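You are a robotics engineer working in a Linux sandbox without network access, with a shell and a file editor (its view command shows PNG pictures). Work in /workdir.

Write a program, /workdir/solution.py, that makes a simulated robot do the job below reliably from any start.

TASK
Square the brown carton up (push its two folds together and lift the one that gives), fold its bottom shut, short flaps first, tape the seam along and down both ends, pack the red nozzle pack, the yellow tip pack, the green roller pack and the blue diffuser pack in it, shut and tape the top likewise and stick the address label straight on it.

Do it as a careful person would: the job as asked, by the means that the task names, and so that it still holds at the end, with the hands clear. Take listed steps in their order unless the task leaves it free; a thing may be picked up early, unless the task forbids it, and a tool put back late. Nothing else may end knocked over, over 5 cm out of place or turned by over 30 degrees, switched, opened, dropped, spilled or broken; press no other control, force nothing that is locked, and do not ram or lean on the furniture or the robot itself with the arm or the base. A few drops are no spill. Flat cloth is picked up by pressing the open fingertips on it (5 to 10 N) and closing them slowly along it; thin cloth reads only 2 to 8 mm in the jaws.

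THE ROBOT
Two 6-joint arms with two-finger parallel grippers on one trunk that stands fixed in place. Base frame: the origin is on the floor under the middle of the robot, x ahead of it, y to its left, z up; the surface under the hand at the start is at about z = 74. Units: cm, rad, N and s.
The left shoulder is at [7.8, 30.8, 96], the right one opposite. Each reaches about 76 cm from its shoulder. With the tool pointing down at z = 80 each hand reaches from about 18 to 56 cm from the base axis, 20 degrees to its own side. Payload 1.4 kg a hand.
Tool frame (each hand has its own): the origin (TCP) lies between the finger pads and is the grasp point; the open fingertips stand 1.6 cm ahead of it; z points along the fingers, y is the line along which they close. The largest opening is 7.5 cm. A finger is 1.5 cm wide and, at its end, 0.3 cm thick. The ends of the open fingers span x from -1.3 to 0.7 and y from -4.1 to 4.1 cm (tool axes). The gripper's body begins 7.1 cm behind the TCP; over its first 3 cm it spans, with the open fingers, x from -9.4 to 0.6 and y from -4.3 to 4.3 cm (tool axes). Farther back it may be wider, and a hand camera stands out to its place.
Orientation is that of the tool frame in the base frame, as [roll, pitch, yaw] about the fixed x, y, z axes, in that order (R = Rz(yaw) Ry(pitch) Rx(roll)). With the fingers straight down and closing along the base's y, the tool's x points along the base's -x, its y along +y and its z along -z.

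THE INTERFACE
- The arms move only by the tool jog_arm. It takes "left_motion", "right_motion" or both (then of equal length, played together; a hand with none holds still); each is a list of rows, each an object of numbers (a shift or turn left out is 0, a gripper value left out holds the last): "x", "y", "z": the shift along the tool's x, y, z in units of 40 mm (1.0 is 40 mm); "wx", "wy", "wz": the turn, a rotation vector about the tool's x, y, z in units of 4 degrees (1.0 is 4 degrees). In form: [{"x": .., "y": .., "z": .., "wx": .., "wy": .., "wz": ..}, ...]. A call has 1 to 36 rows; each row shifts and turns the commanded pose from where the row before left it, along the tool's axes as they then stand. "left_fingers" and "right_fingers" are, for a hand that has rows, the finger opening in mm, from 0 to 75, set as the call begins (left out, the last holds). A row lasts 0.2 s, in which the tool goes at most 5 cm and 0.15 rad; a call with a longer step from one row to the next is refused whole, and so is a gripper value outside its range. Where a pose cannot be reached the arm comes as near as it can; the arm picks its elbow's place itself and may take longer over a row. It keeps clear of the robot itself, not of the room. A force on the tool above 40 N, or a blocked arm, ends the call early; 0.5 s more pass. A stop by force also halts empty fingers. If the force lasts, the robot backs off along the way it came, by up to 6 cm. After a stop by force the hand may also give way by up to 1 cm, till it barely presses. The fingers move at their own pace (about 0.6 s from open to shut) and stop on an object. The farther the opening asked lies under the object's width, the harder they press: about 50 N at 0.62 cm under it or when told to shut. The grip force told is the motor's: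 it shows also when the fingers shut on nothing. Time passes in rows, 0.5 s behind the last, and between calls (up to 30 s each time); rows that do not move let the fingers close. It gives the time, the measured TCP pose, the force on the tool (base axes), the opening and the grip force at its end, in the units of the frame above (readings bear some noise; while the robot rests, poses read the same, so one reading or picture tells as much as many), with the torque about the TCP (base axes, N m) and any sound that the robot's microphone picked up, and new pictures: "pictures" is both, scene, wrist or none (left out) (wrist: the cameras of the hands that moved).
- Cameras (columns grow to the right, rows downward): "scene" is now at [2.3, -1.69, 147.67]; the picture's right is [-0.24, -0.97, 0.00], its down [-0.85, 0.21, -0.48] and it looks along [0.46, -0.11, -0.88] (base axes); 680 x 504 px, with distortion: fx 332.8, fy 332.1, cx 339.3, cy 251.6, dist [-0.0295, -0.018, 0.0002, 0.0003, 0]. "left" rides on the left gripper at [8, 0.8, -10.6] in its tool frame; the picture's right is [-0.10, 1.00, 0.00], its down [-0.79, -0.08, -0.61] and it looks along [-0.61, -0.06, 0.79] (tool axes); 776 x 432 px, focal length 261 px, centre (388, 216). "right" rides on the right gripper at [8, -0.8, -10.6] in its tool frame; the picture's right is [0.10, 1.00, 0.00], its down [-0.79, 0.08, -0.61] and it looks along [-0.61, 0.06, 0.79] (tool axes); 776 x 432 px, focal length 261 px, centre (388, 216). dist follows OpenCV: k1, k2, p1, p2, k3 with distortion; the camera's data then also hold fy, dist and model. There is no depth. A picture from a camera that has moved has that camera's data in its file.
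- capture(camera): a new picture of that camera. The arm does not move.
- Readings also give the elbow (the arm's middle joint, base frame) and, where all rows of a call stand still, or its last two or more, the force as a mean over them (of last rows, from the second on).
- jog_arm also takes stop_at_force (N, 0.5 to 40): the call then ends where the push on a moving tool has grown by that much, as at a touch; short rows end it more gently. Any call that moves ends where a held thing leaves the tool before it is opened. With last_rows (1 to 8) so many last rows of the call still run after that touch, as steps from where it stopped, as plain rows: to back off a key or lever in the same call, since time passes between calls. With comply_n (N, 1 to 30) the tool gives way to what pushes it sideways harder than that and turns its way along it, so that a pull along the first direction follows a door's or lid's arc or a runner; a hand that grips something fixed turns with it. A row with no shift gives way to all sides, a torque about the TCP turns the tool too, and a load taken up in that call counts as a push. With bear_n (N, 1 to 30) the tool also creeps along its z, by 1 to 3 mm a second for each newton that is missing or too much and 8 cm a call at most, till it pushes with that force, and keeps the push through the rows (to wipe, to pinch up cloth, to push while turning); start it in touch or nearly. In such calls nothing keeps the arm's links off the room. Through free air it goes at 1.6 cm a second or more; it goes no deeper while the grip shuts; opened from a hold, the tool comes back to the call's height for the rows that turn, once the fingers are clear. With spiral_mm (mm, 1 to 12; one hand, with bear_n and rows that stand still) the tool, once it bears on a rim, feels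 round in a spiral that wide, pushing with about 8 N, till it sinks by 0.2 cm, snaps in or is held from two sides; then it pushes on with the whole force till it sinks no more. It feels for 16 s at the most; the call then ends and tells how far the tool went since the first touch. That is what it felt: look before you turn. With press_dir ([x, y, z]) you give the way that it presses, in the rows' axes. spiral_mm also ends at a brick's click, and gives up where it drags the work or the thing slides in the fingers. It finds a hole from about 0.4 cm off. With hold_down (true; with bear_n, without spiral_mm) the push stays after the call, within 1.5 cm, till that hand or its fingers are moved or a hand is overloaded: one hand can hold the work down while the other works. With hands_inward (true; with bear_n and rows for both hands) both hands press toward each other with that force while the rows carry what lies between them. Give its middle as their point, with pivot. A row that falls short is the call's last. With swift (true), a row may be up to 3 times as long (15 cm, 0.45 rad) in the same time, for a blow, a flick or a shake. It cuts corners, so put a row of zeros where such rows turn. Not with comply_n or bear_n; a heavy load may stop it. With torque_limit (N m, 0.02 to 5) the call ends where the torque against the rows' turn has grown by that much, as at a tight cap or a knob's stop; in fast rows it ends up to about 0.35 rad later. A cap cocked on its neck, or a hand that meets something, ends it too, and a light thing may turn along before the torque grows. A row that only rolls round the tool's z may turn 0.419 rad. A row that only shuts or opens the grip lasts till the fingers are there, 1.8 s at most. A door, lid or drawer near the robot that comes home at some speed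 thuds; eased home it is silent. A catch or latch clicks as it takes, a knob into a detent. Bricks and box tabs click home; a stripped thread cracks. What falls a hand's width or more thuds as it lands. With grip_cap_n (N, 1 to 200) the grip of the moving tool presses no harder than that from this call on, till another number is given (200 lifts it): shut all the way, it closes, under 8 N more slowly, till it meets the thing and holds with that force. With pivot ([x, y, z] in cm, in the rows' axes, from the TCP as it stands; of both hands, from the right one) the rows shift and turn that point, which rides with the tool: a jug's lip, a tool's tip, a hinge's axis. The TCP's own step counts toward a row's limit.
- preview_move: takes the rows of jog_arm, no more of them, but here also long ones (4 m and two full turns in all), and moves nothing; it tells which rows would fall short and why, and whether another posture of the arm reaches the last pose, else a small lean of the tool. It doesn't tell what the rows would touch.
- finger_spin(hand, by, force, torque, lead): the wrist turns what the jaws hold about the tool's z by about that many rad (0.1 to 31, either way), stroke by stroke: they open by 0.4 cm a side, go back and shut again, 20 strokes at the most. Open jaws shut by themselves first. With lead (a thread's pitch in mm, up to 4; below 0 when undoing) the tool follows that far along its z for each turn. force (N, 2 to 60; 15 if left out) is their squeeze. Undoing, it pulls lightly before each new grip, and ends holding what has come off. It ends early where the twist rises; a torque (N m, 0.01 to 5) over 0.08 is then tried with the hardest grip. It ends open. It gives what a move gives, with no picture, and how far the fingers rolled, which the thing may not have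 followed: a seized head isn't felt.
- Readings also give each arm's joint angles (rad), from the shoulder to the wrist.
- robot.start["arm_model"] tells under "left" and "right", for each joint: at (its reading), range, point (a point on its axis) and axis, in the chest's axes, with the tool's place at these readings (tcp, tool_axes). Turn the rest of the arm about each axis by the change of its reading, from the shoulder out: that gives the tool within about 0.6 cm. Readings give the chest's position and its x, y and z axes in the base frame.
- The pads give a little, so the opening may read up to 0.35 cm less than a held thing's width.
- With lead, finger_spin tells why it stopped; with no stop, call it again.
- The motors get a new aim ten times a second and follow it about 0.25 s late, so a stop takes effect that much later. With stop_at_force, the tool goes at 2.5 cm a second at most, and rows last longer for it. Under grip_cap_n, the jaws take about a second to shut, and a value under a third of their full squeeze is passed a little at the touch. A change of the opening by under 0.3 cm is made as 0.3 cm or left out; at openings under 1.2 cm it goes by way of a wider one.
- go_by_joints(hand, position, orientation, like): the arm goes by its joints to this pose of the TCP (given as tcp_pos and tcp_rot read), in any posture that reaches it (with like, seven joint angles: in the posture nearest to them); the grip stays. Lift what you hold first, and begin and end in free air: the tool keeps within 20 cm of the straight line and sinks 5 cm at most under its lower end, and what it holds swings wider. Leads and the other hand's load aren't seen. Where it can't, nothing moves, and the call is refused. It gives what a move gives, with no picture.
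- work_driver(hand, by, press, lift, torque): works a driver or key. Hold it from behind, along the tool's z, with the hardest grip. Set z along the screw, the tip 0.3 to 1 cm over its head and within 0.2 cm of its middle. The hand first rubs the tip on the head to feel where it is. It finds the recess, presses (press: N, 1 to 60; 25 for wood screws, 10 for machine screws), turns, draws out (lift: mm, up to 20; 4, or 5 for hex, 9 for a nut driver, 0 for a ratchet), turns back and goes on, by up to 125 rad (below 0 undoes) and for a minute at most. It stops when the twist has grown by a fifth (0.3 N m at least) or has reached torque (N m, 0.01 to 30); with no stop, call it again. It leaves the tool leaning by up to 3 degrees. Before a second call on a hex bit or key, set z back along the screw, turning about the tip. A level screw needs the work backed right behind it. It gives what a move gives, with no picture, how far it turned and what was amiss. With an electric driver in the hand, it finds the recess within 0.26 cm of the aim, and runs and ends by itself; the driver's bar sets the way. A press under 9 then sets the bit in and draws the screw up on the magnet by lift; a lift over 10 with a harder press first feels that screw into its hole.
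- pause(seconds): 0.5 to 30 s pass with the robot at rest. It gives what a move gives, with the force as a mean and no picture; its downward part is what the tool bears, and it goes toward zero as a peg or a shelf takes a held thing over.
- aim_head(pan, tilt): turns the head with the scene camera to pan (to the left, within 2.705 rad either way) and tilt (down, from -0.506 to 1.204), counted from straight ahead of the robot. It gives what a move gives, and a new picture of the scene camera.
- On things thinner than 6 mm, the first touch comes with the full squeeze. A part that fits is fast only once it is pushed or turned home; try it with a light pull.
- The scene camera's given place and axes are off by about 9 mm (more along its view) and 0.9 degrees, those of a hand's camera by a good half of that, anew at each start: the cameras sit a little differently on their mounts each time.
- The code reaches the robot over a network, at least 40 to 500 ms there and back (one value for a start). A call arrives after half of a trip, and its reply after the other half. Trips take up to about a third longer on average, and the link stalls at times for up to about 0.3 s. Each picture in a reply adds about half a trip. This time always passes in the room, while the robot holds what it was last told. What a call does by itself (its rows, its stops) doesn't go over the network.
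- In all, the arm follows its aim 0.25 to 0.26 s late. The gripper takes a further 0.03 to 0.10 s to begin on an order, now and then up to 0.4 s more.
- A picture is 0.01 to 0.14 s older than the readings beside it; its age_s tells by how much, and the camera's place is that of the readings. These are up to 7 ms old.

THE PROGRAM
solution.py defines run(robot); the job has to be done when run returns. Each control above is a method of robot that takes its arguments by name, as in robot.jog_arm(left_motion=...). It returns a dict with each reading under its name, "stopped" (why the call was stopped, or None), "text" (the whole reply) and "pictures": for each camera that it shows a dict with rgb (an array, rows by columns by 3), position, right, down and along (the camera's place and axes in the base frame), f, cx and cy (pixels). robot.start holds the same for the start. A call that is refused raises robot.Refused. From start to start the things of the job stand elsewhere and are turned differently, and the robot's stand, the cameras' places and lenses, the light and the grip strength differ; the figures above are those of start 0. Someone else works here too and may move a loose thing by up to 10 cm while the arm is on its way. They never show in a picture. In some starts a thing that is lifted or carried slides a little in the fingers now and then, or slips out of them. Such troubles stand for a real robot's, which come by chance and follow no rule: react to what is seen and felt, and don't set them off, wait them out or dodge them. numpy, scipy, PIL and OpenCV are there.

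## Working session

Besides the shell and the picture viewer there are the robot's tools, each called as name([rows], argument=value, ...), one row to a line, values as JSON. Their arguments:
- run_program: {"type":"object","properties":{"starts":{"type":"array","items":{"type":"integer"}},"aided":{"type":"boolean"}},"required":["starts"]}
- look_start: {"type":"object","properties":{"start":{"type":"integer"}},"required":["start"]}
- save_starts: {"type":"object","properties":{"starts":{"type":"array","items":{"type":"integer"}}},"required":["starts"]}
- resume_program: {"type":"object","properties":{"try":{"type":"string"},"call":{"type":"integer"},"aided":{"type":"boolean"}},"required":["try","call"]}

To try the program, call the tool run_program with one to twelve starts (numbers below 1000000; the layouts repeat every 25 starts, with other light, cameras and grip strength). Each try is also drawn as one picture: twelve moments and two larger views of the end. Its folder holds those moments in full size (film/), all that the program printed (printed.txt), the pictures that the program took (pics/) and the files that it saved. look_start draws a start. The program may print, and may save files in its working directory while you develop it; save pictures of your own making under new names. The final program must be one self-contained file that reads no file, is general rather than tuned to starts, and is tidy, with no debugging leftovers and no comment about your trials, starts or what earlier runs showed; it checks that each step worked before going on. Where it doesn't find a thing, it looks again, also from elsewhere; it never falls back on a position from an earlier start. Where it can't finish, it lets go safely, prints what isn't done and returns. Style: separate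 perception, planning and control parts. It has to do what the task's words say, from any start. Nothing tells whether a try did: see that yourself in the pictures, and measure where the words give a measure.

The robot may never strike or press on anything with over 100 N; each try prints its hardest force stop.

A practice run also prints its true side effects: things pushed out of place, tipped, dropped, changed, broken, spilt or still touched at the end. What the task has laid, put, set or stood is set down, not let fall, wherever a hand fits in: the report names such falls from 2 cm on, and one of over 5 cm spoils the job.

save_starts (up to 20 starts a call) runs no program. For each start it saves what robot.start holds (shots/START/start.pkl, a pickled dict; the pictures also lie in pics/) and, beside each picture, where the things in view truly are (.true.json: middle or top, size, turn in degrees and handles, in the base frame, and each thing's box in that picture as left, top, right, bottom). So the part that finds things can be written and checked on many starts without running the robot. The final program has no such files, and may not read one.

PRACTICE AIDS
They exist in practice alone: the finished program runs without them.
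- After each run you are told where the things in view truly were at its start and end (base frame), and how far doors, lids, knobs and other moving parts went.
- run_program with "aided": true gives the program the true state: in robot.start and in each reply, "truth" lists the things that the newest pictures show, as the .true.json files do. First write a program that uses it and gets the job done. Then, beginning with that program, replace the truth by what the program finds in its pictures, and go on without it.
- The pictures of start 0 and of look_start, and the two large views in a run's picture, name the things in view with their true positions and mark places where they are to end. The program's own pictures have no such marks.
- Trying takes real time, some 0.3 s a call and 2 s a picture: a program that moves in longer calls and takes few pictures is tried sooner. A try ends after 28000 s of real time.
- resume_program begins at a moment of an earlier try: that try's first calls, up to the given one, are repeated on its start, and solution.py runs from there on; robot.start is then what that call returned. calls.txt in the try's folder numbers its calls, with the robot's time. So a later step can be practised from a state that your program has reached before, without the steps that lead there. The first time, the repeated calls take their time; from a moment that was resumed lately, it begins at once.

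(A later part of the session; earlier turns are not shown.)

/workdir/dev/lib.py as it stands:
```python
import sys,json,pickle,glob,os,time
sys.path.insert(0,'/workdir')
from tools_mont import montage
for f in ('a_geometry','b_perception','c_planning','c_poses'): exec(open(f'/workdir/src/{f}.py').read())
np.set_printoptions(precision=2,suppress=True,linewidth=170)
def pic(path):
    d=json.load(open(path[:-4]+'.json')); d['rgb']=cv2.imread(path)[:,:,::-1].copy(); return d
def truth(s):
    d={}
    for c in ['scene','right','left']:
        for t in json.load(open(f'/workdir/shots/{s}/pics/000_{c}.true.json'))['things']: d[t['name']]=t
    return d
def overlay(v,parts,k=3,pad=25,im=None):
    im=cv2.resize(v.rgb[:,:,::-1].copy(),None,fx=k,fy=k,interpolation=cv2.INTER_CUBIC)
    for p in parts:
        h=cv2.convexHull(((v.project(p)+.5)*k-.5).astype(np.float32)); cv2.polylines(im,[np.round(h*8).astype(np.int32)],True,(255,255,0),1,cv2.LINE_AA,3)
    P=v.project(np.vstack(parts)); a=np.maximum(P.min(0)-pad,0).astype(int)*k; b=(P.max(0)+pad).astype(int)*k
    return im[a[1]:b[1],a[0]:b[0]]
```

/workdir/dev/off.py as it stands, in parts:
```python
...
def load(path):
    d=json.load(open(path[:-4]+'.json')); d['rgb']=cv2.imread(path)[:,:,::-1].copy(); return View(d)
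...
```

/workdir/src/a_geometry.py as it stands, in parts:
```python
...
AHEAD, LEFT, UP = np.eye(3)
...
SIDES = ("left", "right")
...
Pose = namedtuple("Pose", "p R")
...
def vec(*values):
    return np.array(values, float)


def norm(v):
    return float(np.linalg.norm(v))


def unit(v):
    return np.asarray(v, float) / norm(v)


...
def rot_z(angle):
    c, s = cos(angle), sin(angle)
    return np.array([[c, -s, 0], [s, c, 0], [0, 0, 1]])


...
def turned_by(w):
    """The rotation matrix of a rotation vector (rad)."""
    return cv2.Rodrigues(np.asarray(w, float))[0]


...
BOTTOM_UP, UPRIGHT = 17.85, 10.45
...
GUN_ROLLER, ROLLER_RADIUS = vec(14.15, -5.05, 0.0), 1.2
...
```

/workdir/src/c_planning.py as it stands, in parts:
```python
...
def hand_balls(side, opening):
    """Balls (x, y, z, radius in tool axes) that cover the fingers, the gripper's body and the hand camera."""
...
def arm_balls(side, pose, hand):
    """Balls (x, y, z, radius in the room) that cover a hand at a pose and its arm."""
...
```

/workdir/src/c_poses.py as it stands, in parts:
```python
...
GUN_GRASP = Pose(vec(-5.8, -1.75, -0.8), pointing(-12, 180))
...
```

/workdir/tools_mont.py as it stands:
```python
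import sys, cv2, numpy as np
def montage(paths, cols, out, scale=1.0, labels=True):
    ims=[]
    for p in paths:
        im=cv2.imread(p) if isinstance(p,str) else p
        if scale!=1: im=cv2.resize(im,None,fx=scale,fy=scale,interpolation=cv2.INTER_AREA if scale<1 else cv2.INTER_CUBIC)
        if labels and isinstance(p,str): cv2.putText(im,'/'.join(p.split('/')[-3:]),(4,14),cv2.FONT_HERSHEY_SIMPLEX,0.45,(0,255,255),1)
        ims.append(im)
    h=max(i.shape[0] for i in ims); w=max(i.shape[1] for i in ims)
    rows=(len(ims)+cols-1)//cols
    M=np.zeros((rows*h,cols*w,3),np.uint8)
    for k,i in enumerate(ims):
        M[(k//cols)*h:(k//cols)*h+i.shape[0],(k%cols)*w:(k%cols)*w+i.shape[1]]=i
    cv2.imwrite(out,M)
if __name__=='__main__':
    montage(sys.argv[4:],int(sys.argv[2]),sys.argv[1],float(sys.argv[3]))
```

```bash
cd /workdir && sed -n 410,565p src/c_poses.py; sed -n 380,440p src/b_perception.py; cat dev/roller.py | head -40
```

```text
    return [block_on(station, (80.0, 60.0, 10.0), x=22.0, y=-12.0)]


# --- The tape gun ---

GUN_GRASP = Pose(vec(-5.8, -1.75, -0.8), pointing(-12, 180))
GUN_MIDDLE, GUN_WEIGHT = vec(2.2, -1.0, 0.0), 5.0
GUN_BALLS = np.array([(3.75 + 3 * cos(a), 0.85 + 3 * sin(a), 0, 3.0) for a in range(0, 360, 60)] + [(11.5, -2.8, 0, 2.8)]
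                     + [(14.15, -5.05, z, 1.3) for z in (-1.7, 1.7)] + [(x, -1.75, 0, 1.6) for x in (-14, -11, -8)], float)
GUN_IN_HAND = np.column_stack([(GUN_BALLS[:, :3] - GUN_GRASP.p) @ GUN_GRASP.R, GUN_BALLS[:, 3]])
WALL = HALF_LENGTH + ROLLER_RADIUS

# How far down the ends the roller goes, by the box's height; the second strip stops short of the first.
TAPE_DOWN = {BOTTOM_UP: 5.2, UPRIGHT: 4.5}

# Where the roller waits behind the box to be looked at: along the seam, above the box's top, and the gun's lean.
LINING_UP = (-17.5, -2.0, -3)


def gun_grasp_pose(gun, height=0.0):
    return Pose(spot(gun, *(GUN_GRASP.p + UP * (GUN_HEIGHT + height))), gun.R @ GUN_GRASP.R)


def carrying(pose):
    """The command under which the right hand stands at a pose with the gun's weight in it."""
    return bearing("right", pose, (spot(pose, *(GUN_MIDDLE - GUN_GRASP.p) @ GUN_GRASP.R), UP * GUN_WEIGHT))


def gun_fitness(gun, blocks):
    """Above zero where the gun lies so that it can be taken up for taping."""
    return fitness("right", [gun_grasp_pose(gun, height) for height in (0.0, 8.0)], hand_balls("right", 6.0), blocks)


# How the end of the handle is held to tow the gun over the table; as the jaws shut, they turn the gun by skew.
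Tow = namedtuple("Tow", "pitch lean skew")
TOW_POINT = vec(-12.8, -1.75, 0.0)


def towing_pose(gun, tow, height=0.0):
    return placing(spot(gun, *TOW_POINT) + UP * (1.8 + height), gun.R @ pointing(tow.pitch, 0, tow.lean))


def turned_about(frame, point, angle):
    """A frame turned about one of its points."""
    return Pose(spot(Pose(spot(frame, *point), frame.R @ rot_z(angle)), *-point), frame.R @ rot_z(angle))


def gun_sweep(start, goal):
    """The gun's frames on a way along which its roll runs straight."""
    ends = [Pose(spot(frame, *GUN_ROLL), frame.R) for frame in (start, goal)]
    return [Pose(spot(frame, *-GUN_ROLL), frame.R) for frame in sweep(*ends)]


def plan_tow(gun, places, suits, cost, blocks, table):
    """The frames and the hold by which the gun is towed to the cheapest of the places that suits; None if none does."""
    def reached(frame, tow):
        return fitness("right", [towing_pose(frame, tow, height) for height in (0.0, HOVER)], hand_balls("right", 5.5), blocks)

    tows = [Tow(*values) for values in itertools.product((10, 20, 30, 40, 48), (0, -6, -12), (0, -10, -20, -28))]
    starts = {tow: turned_about(gun, TOW_POINT, tow.skew) for tow in tows}
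    margins = {tow: reached(starts[tow], tow) for tow in tows}
    room = min(2.0, *(gap_between(part, blocks) for part in gun_blocks(gun)))

    def tow_to(place):
        return best_of([tow for tow in tows if margins[tow] > 0], lambda tow: min(margins[tow], reached(place, tow)),
                       lambda tow: 0.004 * abs(tow.lean) + 0.003 * abs(tow.skew) + 0.0005 * abs(tow.pitch - 25))

    def rate(place):
        margin = suits(place)
        tow = tow_to(place) if margin > 0 else None
        if tow is None:
            return -1.0
        parts = [part for frame in gun_sweep(starts[tow], place)[1:] for part in gun_blocks(frame)]
        return min(margin, margins[tow] + 0.05, reached(place, tow) + 0.05, edge_distance(table, corners(parts[-2])) / 20,
                   0.1 + (min(gap_between(part, blocks) for part in parts) - room) / 10)

    place = best_of(places, rate, cost)
    return place and (gun_sweep(starts[tow_to(place)], place), tow_to(place))


def plan_tow_ready(gun, blocks, table):
    """A short tow to where the gun can be taken up."""
    places = [shifted(turned_about(gun, GUN_ROLL, turn), vec(x, y, 0)) for x in range(-24, 13, 3) for y in range(-18, 19, 3)
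              for turn in range(-21, 90, 7)]
    return plan_tow(gun, places, lambda place: gun_fitness(place, blocks) - 0.07,
                    lambda place: 0.004 * norm(spot(place, *GUN_ROLL) - spot(gun, *GUN_ROLL)) + 0.0012 * angle_between(place.R, gun.R), blocks, table)


def plan_tow_home(gun, home, blocks, table):
    """A tow back to where the gun was found, as closely as the arm can."""
    places = [shifted(turned_about(home, vec(0, 0, 0), turn), vec(x, y, 0)) for x in (0, -1, -2) for y in (0, 1, 2) for turn in range(0, -21, -4)]
    return plan_tow(gun, places, lambda place: 0.1, lambda place: 0.02 * norm(place.p - home.p) + 0.003 * angle_between(place.R, home.R), blocks, table)


def taping_pose(box, at, lean, roller=GUN_ROLLER, force=None):
    """The right hand when the roller is at a point of the box's frame and the gun's handle leans ahead of it by an angle."""
    way = box.R @ LEFT
    down = -UP * cos(lean) - way * sin(lean)
    R = np.column_stack([down, np.cross(np.cross(UP, way), down), np.cross(UP, way)])
    point = spot(box, *at)
    pose = Pose(point + R @ (GUN_GRASP.p - roller), R @ GUN_GRASP.R)
    if force is None:
        return pose
    return bearing("right", pose, (point + R @ (GUN_MIDDLE - roller), UP * GUN_WEIGHT), (point, box.R @ vec(0, *force)))


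def taping_course(box, top, roller=GUN_ROLLER):
    """Some poses of the right hand along the tape's course: before the left hand lets go of the flaps, and at the second end."""
    first = (LINING_UP, (-WALL - 3.5, -5.5, -10), (-WALL - 1.5, 1.2, -10), (-4.0, 1.2, 0))
    second = ((8.0, 1.2, 52), (WALL + 1.5, 2.0, 52), (WALL, -5.5, 52), (WALL, -5.5, 20), (WALL + 4.0, -5.0, 20))
    return [[taping_pose(box, (0, along, top + height), lean, roller, (0, 0)) for along, height, lean in part] for part in (first, second)]


def hold_down_pose(box, top, along, pitch, azimuth):
    """The shut left hand on the seam; off the seam or far from the roller, it would let the box spin or tip."""
    return placing(spot(box, 0.0, along, top), pointing(pitch, azimuth))


def hold_down_fitness(pose, course, blocks):
    """Above zero where the left hand reaches a pose and keeps clear of the right arm and the gun on their course."""
    margin = fitness("left", [pose, shifted(pose, UP * 3)], hand_balls("left", 0.0), blocks)
    left = arm_balls("left", pose, hand_balls("left", 0.0))
    for right in course if margin > 0 else ():
        gun = np.column_stack([right.p + GUN_IN_HAND[:, :3] @ right.R.T, GUN_IN_HAND[:, 3]])
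        margin = min(margin, (ball_clearance(left, arm_balls("right", right, hand_balls("right", 2.6))) - 1.0) / 40, 0.06 + ball_clearance(gun, left) / 30)
    return margin


def plan_hold_down(box, top, roller, blocks):
    course = taping_course(box, top, roller)[1]
    choices = itertools.product((0.0, -1.5, -3.0, -4.5, -6.0), (40, 50, 58), range(-120, -45, 10))
    choice = best_of(choices, lambda choice: hold_down_fitness(hold_down_pose(box, top, *choice), course, blocks),
                     lambda choice: 0.0008 * choice[1] - 0.006 * choice[0])
    return choice and hold_down_pose(box, top, *choice)


def plan_taping_place(station, top, blocks, table):
    """Where and how the box stands while its long flaps are folded and it is taped."""
    gun_hand = np.vstack([hand_balls("right", 2.6), GUN_IN_HAND])

    def rate(box):
        course = sum(taping_course(box, top), [])
        margin = min(reach_margin("right", *course), reach_margin("left", straddle_pose(box, top + 9.0), straddle_pose(box, top, 20)),
                     0.1 + edge_distance(table, corners(box_block(box, 0))) / 30)
        for pose in course if margin > 0 else ():
            margin = min(margin, (clearance(arm_balls("right", pose, gun_hand), blocks) - 1.0) / 15)
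        if margin <= 0:
            return margin
        swept = min(gap_between(box_block(frame, 1), blocks) for frame in sweep(station, box))
        held = max(hold_down_fitness(hold_down_pose(box, top, -2.0, 58, azimuth), course[-5:], blocks) for azimuth in (-110, -95))
        return min(margin, swept / 15, held, 0.04 + folding_fitness(box, top, blocks))

    places = [on_table(x, y, yaw) for x in np.arange(35, 53, 1.5) for y in np.arange(-18, 8, 1.5) for yaw in (55, 58, 61)]
    return best_of(places, rate, lambda box: 0.003 * norm(box.p - station.p + 5 * LEFT) + 0.003 * abs(yaw_of(box.R) - 61))


    evidence, _ = pack_evidence(view, name)
    evidence = np.where(view.tones[2] < -1.0, np.maximum(evidence, 0), evidence)
    guesses = [(near.p[0] + x, near.p[1] + y, yaw_of(near.R)) for x in (-1.5, 0, 1.5) for y in (-1.5, 0, 1.5)]
    return fit_outline(view, evidence, pack_shape(near.size), guesses, (0.7, 0.7, 5.0), 2.0)


def find_roller(view, gun):
    """The gun in the hand, near a pose; the first two values tell how far its roller is off along x and y."""
    strip = np.vstack([cylinder(GUN_ROLLER, ROLLER_RADIUS, TAPE_WIDTH / 2), [(7.5, -2.2, z) for z in (-2.4, 2.4)]])
    parts = strip, cylinder(GUN_ROLL, ROLL_RADIUS, TAPE_WIDTH / 2), corners(GUN_HANDLE)

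    def shape(values):
        turned = rot_x(values[2]) @ rot_y(values[3]) @ gun.R
        return [spot(gun, *GUN_ROLLER) + vec(*values[:2], 0) + (part - GUN_ROLLER) @ turned.T for part in parts]

    guesses = [(x, y, 0, 0) for x in (-2, 0, 2) for y in (-2, 0, 2)]
    return fit_outline(view, view.evidence("gun"), shape, guesses, (0.8, 0.8, 3.0, 3.0), 1.5)


def find_roller_end(view, box, place):
    """The roller on the box's top, near a place in the box's frame, by its black end; the values tell how far it is off."""
    disc = cylinder(np.zeros(3), 0.7, 0.0)[:18:2] @ rot_y(90).T
    offsets = np.array([(x, y, 0.0) for x in np.arange(-2.5, 2.55, 0.1) for y in np.arange(-1.6, 1.7, 0.2)])
    on, *beyond = (view.sample(view.tones[2], box.p + (place + offsets[:, None] + disc - AHEAD * out) @ box.R.T).mean(axis=1)
                   for out in (2.7, 3.8, 4.4, 5.0))
    contrast = np.min(beyond, axis=0) - on - 0.05 * np.linalg.norm(offsets, axis=1)
    return Fit(offsets[contrast.argmax()], 0.0, contrast.max())


def top_face(view, solid):
    """What the top of a box shows: its "open" inside, a "taped" seam or "plain" card."""
    _, strength, light = view.tones
    lines = np.array([[solid.centre + solid.R @ (solid.half * (x, y, 1)) for y in np.linspace(-0.7, 0.7, 15)] for x in np.linspace(-0.7, 0.7, 15)])
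    if np.median(view.sample(light, lines)) < -0.25:
        return "open"
    strips = np.median(view.sample(strength, lines), axis=1)
    return "taped" if np.sort(strips[3:-3])[-3] > 1.3 * np.median(strips) else "plain"


def taped_share(view, box, top):
    """How much of the seam shows tape on both of its sides, and how far (cm) the tape runs down the end that faces the robot."""
    _, strength, _ = view.tones

    def stronger(points, beside):
        return view.sample(strength, np.array(points)) > 1.3 * np.median(view.sample(strength, np.array(beside)))

    along = np.arange(-10.5, 10.6, 0.5)
    seam = stronger([[spot(box, x, y, top) for y in along] for x in (-0.8, 0.8)], [[spot(box, x, y, top) for y in along] for x in (-6, 6)])
    down = np.arange(0.5, 7.1, 0.5)
    end = stronger([[spot(box, 0, HALF_LENGTH, top - z) for z in down]], [[spot(box, x, HALF_LENGTH, top - z) for z in down] for x in (-5.5, 5.5)])
    return seam.all(axis=0).mean(), 0.5 * end.sum()


def find_stuck_label(view, box):
    """The label on the box's top; the values are its place and yaw."""
    def shape(values):
        return [label_shape(values)[0] + UP * (UPRIGHT - FEEDER_HEIGHT)]

    white = cv2.morphologyEx(view.coloured("white"), cv2.MORPH_CLOSE, np.ones((5, 5)))
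    guesses = [(*spot(box, x, y, 0)[:2], yaw_of(box.R) - 90 + turn) for x in (-2, 0, 2) for y in (-3, 0, 3) for turn in (-20, 0, 20)]
    return fit_outline(view, (2 * white - 1).astype(np.float32), shape, guesses, (0.7, 0.7, 4.0), 2.0)
# python3 dev/roller.py run_start from to : true roller course
from lib import *
def course(run,a,b):
    L=pickle.load(open(glob.glob(f'/workdir/runs/{run}*')[0]+'/log.pkl','rb')); T={}
    for k,(n,name,ch,x,aim) in enumerate(L):
        aim=L[min(k+1,len(L)-1)][4]
        fresh=[t['name'] for t in x.get('truth') or []]
        for t in x.get('truth') or []: T[t['name']]=t
        if a<=n<=b and 'right_tcp_pos' in x and 'red tape gun' in fresh and (ch.startswith('move<go') or x.get('heard')):
            g=T['red tape gun']; c=vec(*g['centre']); R=Rotation.from_euler('xyz',x['right_tcp_rot']).as_matrix(); Rg=R@GUN_GRASP.R.T
            u,v=unit(Rg@vec(-9.35,-1.75,0)),unit(vec(*g['handles'][0])-c); G=turned_by(np.cross(u,v))@Rg
            C=T['brown carton']; yaw=C['yaw']+90
            if abs(wrap(yaw))>110: yaw+=180
            B=rot_z(yaw); o=vec(*C['centre'][:2],74)+(B@vec(7.85,0,0) if C['tilt']>45 and C['centre'][2]>85 else 0)
            o=BOX(T) or Pose(o,B)
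            r=o.R.T@(c+G@GUN_ROLLER-o.p); ax=o.R.T@G[:,0]; z=o.R.T@G[:,2]
            rd=o.R.T@(vec(*x['right_tcp_pos'])+Rg@(GUN_ROLLER-GUN_GRASP.p)-o.p)
            now=Pose(vec(*x['right_tcp_pos']),R); pt=o.p+o.R@rd; A=Pose(*aim['right'])
            F=o.R.T@(exerted('right',A,now,pt)-exerted('right',bearing('right',now,(pt+Rg@(GUN_MIDDLE-GUN_ROLLER),UP*5)),now,pt))
            print(n,'F',F.round(1),'roller',r.round(1),'off',(r-rd).round(1),'lam %.0f roll %.0f yaw %.0f'%(np.degrees(np.arctan2(-ax[1],-ax[2])),np.degrees(np.arcsin(z[2])),np.degrees(np.arcsin(-z[1]))),'box',o.p[:2].round(1),round(yaw_of(o.R)),x.get('heard') or '')
def BOX(T): return None
if __name__=='__main__': course(sys.argv[1],int(sys.argv[2]),int(sys.argv[3]))
```

```bash
cd /workdir/dev && cat > t_rol.py <<'E'
# python3 t_rol.py run from to : true roller course, compact
from lib import *
def course(run,a,b):
    L=pickle.load(open(glob.glob(f'/workdir/runs/{run}')[0]+'/log.pkl','rb')); T={}
    for k,(n,name,ch,x,aim) in enumerate(L):
        fresh=[t['name'] for t in x.get('truth') or []]
        for t in x.get('truth') or []: T[t['name']]=t
        if a<=n<=b and name=='jog_arm' and 'red tape gun' in fresh and ch.startswith('move<go'):
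            g=T['red tape gun']; c=vec(*g['centre']); R=Rotation.from_euler('xyz',x['right_tcp_rot']).as_matrix(); Rg=R@GUN_GRASP.R.T
            u,v=unit(Rg@vec(-9.35,-1.75,0)),unit(vec(*g['handles'][0])-c); G=turned_by(np.cross(u,v))@Rg
            C=T['brown carton']; yaw=C['yaw']+90; up=C['centre'][2]>83
            B=rot_z(yaw); o=Pose(vec(*C['centre'][:2],74)+B@vec(7.7 if up else -7.7,0,0),B); top=BOTTOM_UP if up else UPRIGHT
            r=o.R.T@(c+G@GUN_ROLLER-o.p)-UP*top; ax=o.R.T@G[:,0]; z=o.R.T@G[:,2]
            rd=o.R.T@(vec(*x['right_tcp_pos'])+Rg@(GUN_ROLLER-GUN_GRASP.p)-o.p)-UP*top
            f=lambda v:' '.join('%.1f'%q for q in v)
            print(n,f(r),'| off',f(r-rd),'| l%.0f r%.0f y%.0f'%(np.degrees(np.arctan2(-ax[1],-ax[2])),np.degrees(np.arcsin(z[2])),np.degrees(np.arcsin(-z[1]))),x.get('heard') or '','SHORT' if 'out of reach' in x['text'] else '')
if __name__=='__main__':
    for i in range(1,len(sys.argv),3): print(sys.argv[i]); course(sys.argv[i],int(sys.argv[i+1]),int(sys.argv[i+2]))
E
python3 t_rol.py 108_start6 215 239 108_start4 262 285 108_start1 195 214
```

```text
108_start6
216 0.1 -0.0 1.3 | off 0.6 0.4 -0.5 | l15 r-3 y1 rip 
217 -0.1 1.6 1.2 | off 0.6 0.4 -0.7 | l24 r-2 y1  
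219 -0.2 3.9 1.2 | off 0.5 0.2 -0.9 | l35 r-2 y1 rip, rip 
220 -0.1 5.6 1.3 | off 0.7 -0.1 -0.7 | l45 r-1 y1 rip 
222 1.3 8.1 1.3 | off 0.6 -0.3 -0.6 | l52 r-2 y2 rip 
227 1.2 9.7 1.2 | off 0.5 -0.2 -0.7 | l52 r-1 y2 rip 
228 0.5 12.8 -1.9 | off 0.7 0.1 -1.1 | l48 r1 y3  
229 2.3 11.9 1.7 | off 0.8 0.5 -1.1 | l51 r-2 y3  
230 1.3 14.5 1.9 | off 0.8 0.1 -1.0 | l52 r-2 y3  
231 1.5 14.5 -1.3 | off 0.8 0.0 -0.9 | l52 r-2 y3  
232 1.4 14.4 -1.6 | off 0.9 0.0 -0.9 | l52 r-2 y3  
233 0.7 12.4 -1.5 | off 1.1 0.4 -1.2 | l53 r-2 y2 rip 
235 1.7 12.4 -2.4 | off 0.9 0.5 -1.1 | l52 r-3 y3  
236 1.8 12.3 -3.9 | off 1.0 0.4 -1.0 | l52 r-3 y3  
237 1.6 12.4 -5.4 | off 0.8 0.4 -1.1 | l52 r-3 y3  
238 1.6 12.3 -5.8 | off 1.0 0.5 -1.0 | l42 r-4 y3 snap 
239 0.7 15.8 -5.9 | off 0.5 0.1 -1.1 | l41 r-2 y2  
108_start4
262 -0.4 2.1 1.2 | off 1.5 0.1 0.2 | l25 r-4 y1 rip 
264 -0.3 4.5 1.3 | off 1.8 0.1 0.3 | l36 r-4 y2 rip 
265 -0.3 6.2 1.3 | off 1.8 0.0 0.3 | l45 r-3 y2 rip 
267 -0.4 9.0 1.3 | off 1.8 0.0 0.3 | l53 r-3 y2 rip 
272 -0.2 10.6 1.1 | off 2.1 0.2 0.1 | l52 r-3 y3 rip 
273 -0.8 13.1 -1.5 | off 2.0 0.3 -0.0 | l50 r-1 y4  
274 -0.0 12.0 1.9 | off 2.2 0.6 0.0 | l52 r-3 y5  
275 -0.5 14.0 1.8 | off 2.0 0.3 -0.0 | l53 r-2 y4  SHORT
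276 -0.5 14.0 1.8 | off 2.0 0.3 -0.0 | l53 r-2 y4  SHORT
277 -0.5 14.0 1.8 | off 2.0 0.3 -0.0 | l53 r-2 y4  SHORT
278 -0.2 14.0 2.0 | off 2.2 0.2 0.1 | l53 r-3 y4  SHORT
280 -0.2 14.0 2.0 | off 2.2 0.2 0.2 | l53 r-3 y4  SHORT
281 -0.2 14.0 2.0 | off 2.2 0.2 0.1 | l53 r-3 y4  SHORT
282 -0.2 14.0 2.0 | off 2.2 0.2 0.1 | l53 r-3 y4  SHORT
283 -1.7 12.5 -5.4 | off 2.2 0.6 0.0 | l48 r-5 y1  
284 -0.8 12.5 -5.6 | off 2.0 0.4 0.1 | l39 r-5 y1 snap 
285 0.6 18.7 -5.4 | off 2.0 0.4 0.0 | l35 r-7 y4  
108_start1
196 -0.5 7.8 1.2 | off 1.8 0.4 1.0 | l54 r-3 y4 rip 
201 -0.7 9.1 1.1 | off 1.6 0.5 0.8 | l54 r-2 y3  
202 -0.8 10.0 1.3 | off 1.5 0.3 0.9 | l55 r-2 y3 rip 
203 -0.5 11.5 1.2 | off 1.8 0.7 0.7 | l53 r-3 y3  
204 -0.2 14.8 1.3 | off 1.9 0.7 0.6 | l53 r-3 y4  
205 -0.4 14.9 -1.7 | off 1.7 0.8 0.6 | l52 r-3 y3  
206 -0.2 14.5 -1.8 | off 1.8 0.7 0.6 | l53 r-3 y3  
207 -0.7 13.0 -1.8 | off 1.8 1.3 0.4 | l53 r-3 y3 rip 
209 -0.3 13.0 -3.0 | off 1.9 1.3 0.5 | l52 r-4 y4 rip 
210 -0.3 12.8 -4.1 | off 1.9 1.1 0.6 | l52 r-4 y4 rip 
211 -0.4 12.9 -5.6 | off 1.9 1.2 0.5 | l51 r-4 y4  
212 -0.3 12.9 -6.2 | off 2.1 1.1 0.6 | l42 r-5 y4  
213 0.1 13.3 -5.5 | off 2.1 1.2 0.7 | l35 r-6 y4 snap 
214 -1.1 16.6 -5.9 | off 1.8 0.8 0.5 | l34 r-4 y4  
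```

```bash
cd /workdir && for s in 0 2 4 12 1 5 6 16; do echo "== $s"; grep "find_roller_end\|taped_share" runs/108_start$s/trace.txt | sed -E 's/ +find_roller_end +//; s/misfit 0.00 seen//; s/np.float64//g; s/ +0\. *\]/]/; s/ +/ /g' | tr '\n' ' ' | sed 's/taped_share \(([^)]*)[^)]*))\)/\1\n/g'; done; grep -n "^#21[5-9]\|^#22[0-2]" runs/108_start6/trace.txt | cut -c1-100
```

```text
== 0
[-0.2 1.] 1.03 [-0.1 0.4] 1.05 [ 0. -0.4] 1.20 [ 2.5 -0.6] 0.17  ((1.0), (6.5))
 [-0.1 1.2] 0.61 [-0.1 0.6] 0.47 [-0.2 0.6] 0.85 [-1.5 1.6] 0.36  ((1.0), (7.0))
 == 2
[0. 1.] 1.48 [-0.1 0.6] 1.46 [-0.5 -0.2] 1.48 [-0.2 -0.4] 0.27  ((1.0), (0.0))
 [-0.1 1.4] 1.46 [-0.2 0.6] 1.43 [-0.5 -0.] 1.47 [-0.7 -1.6] 0.20  ((1.0), (0.0))
 == 4
[-0.4 1.4] 0.49 [-0.3 0.8] 0.47 [-0.1 1.] 0.62 [ 0.9 -1.6] 1.04  ((1.0), (2.0))
 [0.1 1.4] 0.40 [0.2 1.2] 0.34 [0.4 0.4] 0.58 [ 0.9 -1.4] 1.06  ((1.0), (6.0))
 == 12
[-0.4 0.6] 0.87 [-0.2 0.4] 0.93 [-0.1 -0.2] 1.17 [ 1.9 -0.] 0.61  ((1.0), (6.5))
 [-0.3 0.8] 0.69 [-0.3 0.6] 0.74 [-0.2 -0.2] 1.04 [ 0.2 -0.4] 0.71  ((1.0), (7.0))
 == 1
[0. 1.] 0.87 [0.2 0.4] 0.88 [0.3 0.4] 1.18 [ 1. -1.6] 0.30  ((1.0), (6.5))
 == 5
[-0.3 1.2] 0.55 [-0.3 0.4] 0.56 [-0.2 0.4] 0.75 [ 1.4 -1.6] 0.65  ((1.0), (6.5))
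 [-0.2 1.2] 0.42 [-0.3 1.2] 0.38 [-0.2 0.6] 0.63 [ 1. -1.6] 1.08  ((1.0), (7.0))
 == 6
[0.1 1.2] 0.69 [0.2 1.] 0.75 [ 0.1 -0.] 0.90 [-1.1 -1.4] 0.93  ((1.0), (2.5))
 [-0.1 1.2] 0.63 [-0.1 0.6] 0.68 [0. 0.4] 0.85 [-1.4 -1.6] 0.94  ((1.0), (2.5))
 [-0.2 1.] 0.60 [-0.2 0.8] 0.66 [-0.1 0.4] 0.88 [-1.3 -1.6] 0.74  ((1.0), (2.5))
 [-0.1 1.2] 0.75 [ 0. -0.] 0.81 [0.1 0.2] 0.95 [-1.1 -1.6] 0.42  ((1.0), (5.0))
 [-0.3 1.] 0.63 [-0.3 0.6] 0.75 [ 0.1 -0.] 0.81 [-1. 0.2] 0.72  ((1.0), (6.0))
 == 16
[-0.2 0.6] 1.31 [-0.1 -0.] 1.40 [ 0. -0.4] 1.49 [-1.9 -0.2] 0.06  ((1.0), (1.5))
 [-0.4 0.6] 1.24 [-0.1 -0.] 1.40 [ 0. -0.] 1.49 [ 0. -0.] 0.03  ((1.0), (1.5))
 [-0.2 0.4] 1.26 [-0.1 -0.] 1.38 [-0.1 -0.] 1.54 [ 0.1 -0.] 0.05  ((1.0), (1.5))
 [0. 0.2] 1.27 [-0.1 0.4] 1.39 [-0.1 -0.] 1.50 [ 0.5 -0.] 0.03  ((1.0), (1.5))
 281:#215 488 picture<scene<tape_seam<tape PIC
283:#216 490 move<go<roll<tape_seam R[43.3 -5.8 113.7] F[2 0 2] g2.2 HEARD rip | gun=[45.7 -7.9 108.
284:#217 492 move<go<roll<tape_seam R[38.9 -3.6 113.2] F[2 0 4] g2.2 | gun=[42.1 -6.2 108. ],-21,t93
285:#218 492 picture<scene<tape_seam<tape PIC
287:#219 495 move<go<roll<tape_seam R[33.7 -0.9 112. ] F[1 -1 1] g2.2 HEARD rip, rip | gun=[37.6 -3.
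288:#220 497 move<go<roll<tape_seam R[29.5 1.3 110.3] F[0 -1 -1] g2.2 HEARD rip | gun=[34. -1.9 106.
289:#221 497 picture<scene<tape_seam<tape PIC
291:#222 500 move<go<roll<tape_seam R[25.8 4.5 108.7] F[-1 -1 4] g2.2 HEARD rip | gun=[30.7 1.1 105.
```

```bash
cd /workdir/dev && cat t_short.py; python3 t_short.py 108_start2 108_start16 108_start4 108_start6 108_start1 108_start5 108_start0 108_start12 2>&1 | cut -c1-230 | awk '!seen[$1 $3 $4]++' | head -30; sed -n '/^def arm_balls/,/^def /p;/^def hand_balls/,/^def /p' ../src/*.py
```

```text
from lib import *
import re
for run in sys.argv[1:]:
    log=pickle.load(open('../runs/%s/log.pkl'%run,'rb'))
    k=0
    for n,name,chain,x,aim in log:
        if 'out of reach' in x.get('text','') and k<4:
            k+=1
            t=x['text']; i=t.index('out of reach')
            print(run,n,chain,'|',t[max(0,i-80):i+200].replace('\n',' '))
            print('    q',x['right_joint angles'],x['left_joint angles'])
108_start2 292 move<go<tape_seam<tape | 0, 2.334, -0.374, 2.084, -0.855] right_elbow: [4.79, -33.99, 121.71] right hand out of reach, approached as far as the arm can: row 2 (row 2: the arm would meet the other arm; short by 0.7 c
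    q [1.278, -0.237, 0.0, 2.334, -0.374, 2.084, -0.855] [0.585, 0.99, 0.0, 0.763, 0.836, 0.644, -0.88]
108_start2 294 move<go<tape_second_end<tape | 0, 2.332, -0.361, 2.082, -0.869] right_elbow: [4.79, -33.99, 121.71] right hand out of reach, approached as far as the arm can: row 1 (row 1: the arm would meet the other arm; short by
    q [1.279, -0.236, 0.0, 2.332, -0.361, 2.082, -0.869] [0.585, 0.99, 0.0, 0.763, 0.836, 0.644, -0.88]
    q [1.286, -0.232, 0.0, 2.33, -0.36, 2.086, -0.873] [0.585, 0.99, 0.0, 0.763, 0.836, 0.644, -0.88]
    q [1.29, -0.23, 0.0, 2.33, -0.356, 2.084, -0.878] [0.585, 0.99, 0.0, 0.763, 0.836, 0.644, -0.88]
108_start16 223 move<go<tape_second_end<tape | 0.0, 2.154, -0.463, 2.121, -0.826] right_elbow: [6.7, -27.41, 122.4] right hand out of reach, approached as far as the arm can: row 4 (row 4: the arm would meet the other arm; short b
    q [1.3, 0.026, 0.0, 2.154, -0.463, 2.121, -0.826] [0.429, 0.817, 0.0, 1.063, 0.855, 0.616, -1.112]
    q [1.314, 0.037, 0.0, 2.136, -0.438, 2.168, -0.82] [0.428, 0.817, 0.0, 1.063, 0.855, 0.616, -1.112]
    q [1.346, 0.098, 0.0, 2.094, -0.457, 2.299, -0.822] [0.419, 0.817, 0.0, 1.063, 0.855, 0.616, -1.112]
    q [1.379, 0.15, 0.0, 2.08, -0.489, 2.311, -0.873] [0.426, 0.817, 0.0, 1.063, 0.855, 0.616, -1.112]
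108_start4 275 move<go<tape_second_end<tape | .0, 2.391, -0.283, 2.482, -0.756] right_elbow: [7.61, -36.42, 121.0] right hand out of reach, approached as far as the arm can: row 6 (row 6: the arm would meet the robot's body; short
    q [1.822, -0.333, 0.0, 2.391, -0.283, 2.482, -0.756] [0.703, 0.712, 0.0, 1.068, 1.086, 0.932, -1.115]
    q [1.822, -0.332, 0.0, 2.391, -0.283, 2.482, -0.756] [0.703, 0.712, 0.0, 1.068, 1.086, 0.932, -1.115]
def hand_balls(side, opening):
    """Balls (x, y, z, radius in tool axes) that cover the fingers, the gripper's body and the hand camera."""
    balls = []
    for back in np.linspace(0.0, 8.7, 7):
        for x in np.linspace(0.6, -0.7 - back, 2 + int(back / 2)):
            for y in (opening / 2, opening / 2 + min(FINGER_THICKNESS + 0.25 * back, 2.2)):
                balls += [(x, y, 1.6 - back, 0.0), (x, -y, 1.6 - back, 0.0)]
    balls += [(x, y, -8.6, 1.5) for x in (-8.0, -5.6, -3.2, -0.8) for y in (-3.0, 0.0, 3.0)]
    balls += [(-9.4, y, -7.1, 0.0) for y in (-4.3, 4.3)]
    balls += [(-HAND_CRANK, 0.0, z, 3.3) for z in (-11.5, -14.0, -16.6)]
    y = -0.8 * INWARD[side]
    return np.array(balls + [(2.0, y, -11.5, 1.0), (4.5, y, -11.5, 1.0), (8.3, y, -11.2, 2.0)])


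def arm_balls(side, pose, hand):
def arm_balls(side, pose, hand):
    """Balls (x, y, z, radius in the room) that cover a hand at a pose and its arm."""
    places, axes, _ = arm_chain(side, solve_joints(side, pose)[0])
    shoulder, elbow, wrist, bend = places[1:5]
    links = [np.r_[end + (elbow - end) * t, 4.0] for end in (wrist, shoulder) for t in (0.0, 0.25, 0.5, 0.75)]
    links += [np.r_[point - 5.5 * INWARD[side] * axes[4], 3.5] for point in (bend, (bend + wrist) / 2)]
    return np.vstack([np.column_stack([pose.p + hand[:, :3] @ pose.R.T, hand[:, 3]]), links, np.r_[elbow, 4.0]])


def ball_clearance(a, b):
```

```bash
cd /workdir/dev && cat > t_meet2.py <<'E'
from lib import *
import re
rows=[]
for run in sorted(glob.glob('../runs/10[0-8]_start*')):
    try: log=pickle.load(open(run+'/log.pkl','rb'))
    except Exception: continue
    last=None
    for k,(n,name,chain,x,aim) in enumerate(log):
        if name!='jog_arm' or not ('tape_second' in chain or 'tape_seam' in chain) or 'go' not in chain: continue
        P={s:Pose(np.array(x[s+'_tcp_pos']),Rotation.from_euler('xyz',x[s+'_tcp_rot']).as_matrix()) for s in SIDES}
        A={s:Pose(*log[k+1][4][s]) for s in SIDES}
        met='other arm' in x['text']
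        if met: A['right']=P['right']; 
        out=[]
        for Q in (P,A):
            L,R=arm_balls('left',Q['left'],hand_balls('left',0.0)),arm_balls('right',Q['right'],hand_balls('right',2.2))
            d=np.linalg.norm(L[:,None,:3]-R[None,:,:3],axis=2)-L[:,None,3]-R[None,:,3]
            i,j=np.unravel_index(d.argmin(),d.shape); out.append((d.min(),i-len(L),j-len(R),L[i,:3].round(0),R[j,:3].round(0)))
        rows.append((run[8:],n,met,out))
seen=set()
for r in rows:
    if r[2] and (r[0],r[1]//12) not in seen:
        seen.add((r[0],r[1]//12)); print(r[0],r[1],'MET %.1f %.1f'%(r[3][0][0],r[3][1][0]),r[3][0][1:])
ok=sorted([r for r in rows if not r[2]],key=lambda r:r[3][0][0])
seen=set()
for r in ok:
    if r[0] not in seen:
        seen.add(r[0]); print(r[0],r[1],'ok %.1f %.1f'%(r[3][0][0],r[3][1][0]),r[3][0][1:])
print(len(hand_balls('right',2.2)))
E
python3 t_meet2.py | cut -c1-150 | head -40; sed -n '/^def arm_chain/,/^def within_reach/p' ../src/a_geometry.py | head -90
```

```text
107_start0 286 MET 4.1 3.9 (np.int64(-8), np.int64(-128), array([ 32.,  15., 112.]), array([ 29.,   8., 110.]))
107_start0 288 MET 4.1 3.9 (np.int64(-8), np.int64(-128), array([ 32.,  15., 112.]), array([ 29.,   8., 110.]))
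107_start0 303 MET 5.0 3.6 (np.int64(-8), np.int64(-120), array([ 32.,  15., 112.]), array([ 29.,   7., 108.]))
107_start0 376 MET 3.5 3.1 (np.int64(-9), np.int64(-128), array([ 37.,  12., 112.]), array([ 32.,   7., 110.]))
107_start0 384 MET 3.7 2.6 (np.int64(-9), np.int64(-128), array([ 37.,  12., 112.]), array([ 31.,   8., 109.]))
107_start0 471 MET 4.5 3.8 (np.int64(-8), np.int64(-130), array([ 31.,  15., 112.]), array([ 30.,   7., 110.]))
107_start0 482 MET 4.7 3.4 (np.int64(-8), np.int64(-120), array([ 31.,  15., 112.]), array([ 27.,   9., 107.]))
107_start0 493 MET 2.4 3.0 (np.int64(-9), np.int64(-131), array([ 37.,  12., 112.]), array([ 33.,   7., 110.]))
107_start2 230 MET 3.8 2.9 (np.int64(-8), np.int64(-128), array([ 30.,  16., 113.]), array([ 28.,   9., 110.]))
107_start2 241 MET 4.3 2.7 (np.int64(-8), np.int64(-120), array([ 30.,  16., 113.]), array([ 25.,  11., 108.]))
107_start2 321 MET 4.1 3.1 (np.int64(-8), np.int64(-128), array([ 30.,  16., 113.]), array([ 28.,   9., 110.]))
107_start2 325 MET 4.6 3.9 (np.int64(-8), np.int64(-128), array([ 30.,  16., 113.]), array([ 25.,  11., 108.]))
107_start2 420 MET 4.0 3.0 (np.int64(-8), np.int64(-128), array([ 30.,  16., 113.]), array([ 28.,   9., 110.]))
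107_start2 433 MET 4.3 2.6 (np.int64(-8), np.int64(-120), array([ 30.,  16., 113.]), array([ 25.,  11., 108.]))
107_start2 522 MET 3.6 2.7 (np.int64(-8), np.int64(-128), array([ 30.,  16., 113.]), array([ 28.,   9., 110.]))
107_start2 528 MET 4.6 3.6 (np.int64(-8), np.int64(-128), array([ 30.,  16., 113.]), array([ 25.,  11., 108.]))
107_start2 541 MET 5.0 3.4 (np.int64(-9), np.int64(-128), array([ 36.,  12., 113.]), array([ 30.,   8., 107.]))
108_start16 223 MET 4.1 2.4 (np.int64(-8), np.int64(-120), array([ 31.,  19., 114.]), array([ 29.,  12., 110.]))
108_start16 229 MET 3.8 2.2 (np.int64(-4), np.int64(-57), array([ 21.,  23., 110.]), array([ 19.,  16., 108.]))
108_start16 312 MET 4.1 2.5 (np.int64(-8), np.int64(-120), array([ 32.,  18., 113.]), array([ 29.,  11., 110.]))
108_start16 401 MET 4.1 2.7 (np.int64(-8), np.int64(-120), array([ 32.,  18., 113.]), array([ 30.,  11., 110.]))
108_start16 409 MET 3.3 1.4 (np.int64(-8), np.int64(-120), array([ 32.,  18., 113.]), array([ 29.,  13., 108.]))
108_start16 490 MET 4.1 2.6 (np.int64(-8), np.int64(-120), array([ 32.,  18., 113.]), array([ 30.,  11., 110.]))
108_start16 492 MET 4.3 2.8 (np.int64(-8), np.int64(-120), array([ 32.,  18., 113.]), array([ 30.,  10., 110.]))
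108_start2 292 MET 3.8 3.2 (np.int64(-8), np.int64(-130), array([ 31.,  13., 111.]), array([ 29.,   6., 110.]))
108_start2 300 MET 3.6 3.3 (np.int64(-8), np.int64(-128), array([ 31.,  13., 111.]), array([ 29.,   6., 109.]))
108_start2 397 MET 3.2 3.1 (np.int64(-9), np.int64(-128), array([ 34.,  11., 112.]), array([ 29.,   6., 110.]))
108_start2 408 MET 4.3 2.8 (np.int64(-8), np.int64(-108), array([ 29.,  14., 113.]), array([ 25.,   8., 109.]))
107_start0 393 ok 1.9 1.9 (np.int64(-9), np.int64(-128), array([ 37.,  12., 112.]), array([ 34.,   8., 109.]))
108_start2 305 ok 2.6 1.6 (np.int64(-8), np.int64(-128), array([ 31.,  13., 111.]), array([ 29.,   8., 107.]))
108_start16 505 ok 2.8 2.5 (np.int64(-9), np.int64(-128), array([ 38.,  15., 113.]), array([ 35.,  10., 109.]))
107_start2 537 ok 3.7 1.0 (np.int64(-8), np.int64(-128), array([ 30.,  16., 113.]), array([ 27.,  12., 107.]))
103_start7 219 ok 4.9 4.8 (np.int64(-1), np.int64(-128), array([ 26.,  19., 112.]), array([ 23.,  11., 110.]))
104_start7 662 ok 5.1 5.6 (np.int64(-8), np.int64(-128), array([ 35.,  15., 107.]), array([ 29.,   8., 106.]))
104_start3 286 ok 5.4 8.0 (np.int64(-3), np.int64(-73), array([ 37.,  -5., 112.]), array([ 43., -11., 114.]))
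107_start3 433 ok 5.7 8.6 (np.int64(-3), np.int64(-20), array([ 37.,  -7., 105.]), array([ 44., -14., 109.]))
104_start12 181 ok 5.9 8.3 (np.int64(-3), np.int64(-89), array([ 42.,  -2., 112.]), array([ 48.,  -9., 113.]))
108_start12 203 ok 6.1 5.3 (np.int64(-8), np.int64(-128), array([ 30.,  16., 113.]), array([ 25.,   8., 110.]))
108_start0 211 ok 6.1 6.3 (np.int64(-8), np.int64(-128), array([ 31.,  15., 112.]), array([ 26.,   7., 111.]))
108_start6 309 ok 6.2 6.2 (np.int64(-8), np.int64(-128), array([ 31.,  16., 113.]), array([ 25.,   8., 110.]))
def arm_chain(side, q):
    """For joint angles: the places and axes of the six joints, and the tool pose."""
    m = INWARD[side]
    plane = rot_z(math.degrees(m * q[0]))
    pitch = q[1] + q[2] + q[3]
    places = [SHOULDER[side], SHOULDER[side] + SHOULDER_OUT * plane[:, 0]]
    for length, angle in ((UPPER_ARM, q[1]), (FOREARM, q[1] + q[2] - FOREARM_BEND), (WRIST_LINK, pitch)):
        places.append(places[-1] + length * (math.sin(angle) * plane[:, 0] + math.cos(angle) * UP))
    wrist = plane @ rot_y(math.degrees(pitch))
    R = wrist @ rot_x(math.degrees(m * (q[4] - math.pi / 2))) @ rot_z(math.degrees(m * q[5]))
    axes = [m * UP, plane[:, 1], plane[:, 1], plane[:, 1], m * wrist[:, 0], m * R[:, 2]]
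    tool = Pose(places[4] + HAND_LINK * R[:, 2] + HAND_CRANK * R[:, 0], R)
    return np.array(places + [places[4]]), np.array(axes), tool


def reach_margin(side, *poses):
    """How well the arm reaches all these poses, with its camera clear of the stand and the table; below zero it cannot."""
    least = np.inf
    for pose in poses:
        x, _, z = pose.p + pose.R @ (CAMERA_HEAD * vec(1, -INWARD[side], 1))
        room = min(math.hypot(max(x - STAND_FRONT, 0), max(z - STAND_TOP, 0)) - 3.0, z - TABLE - 3.5)
        least = min(least, solve_joints(side, pose)[1], room / 12.0)
    return least


def within_reach(side, pose):
```

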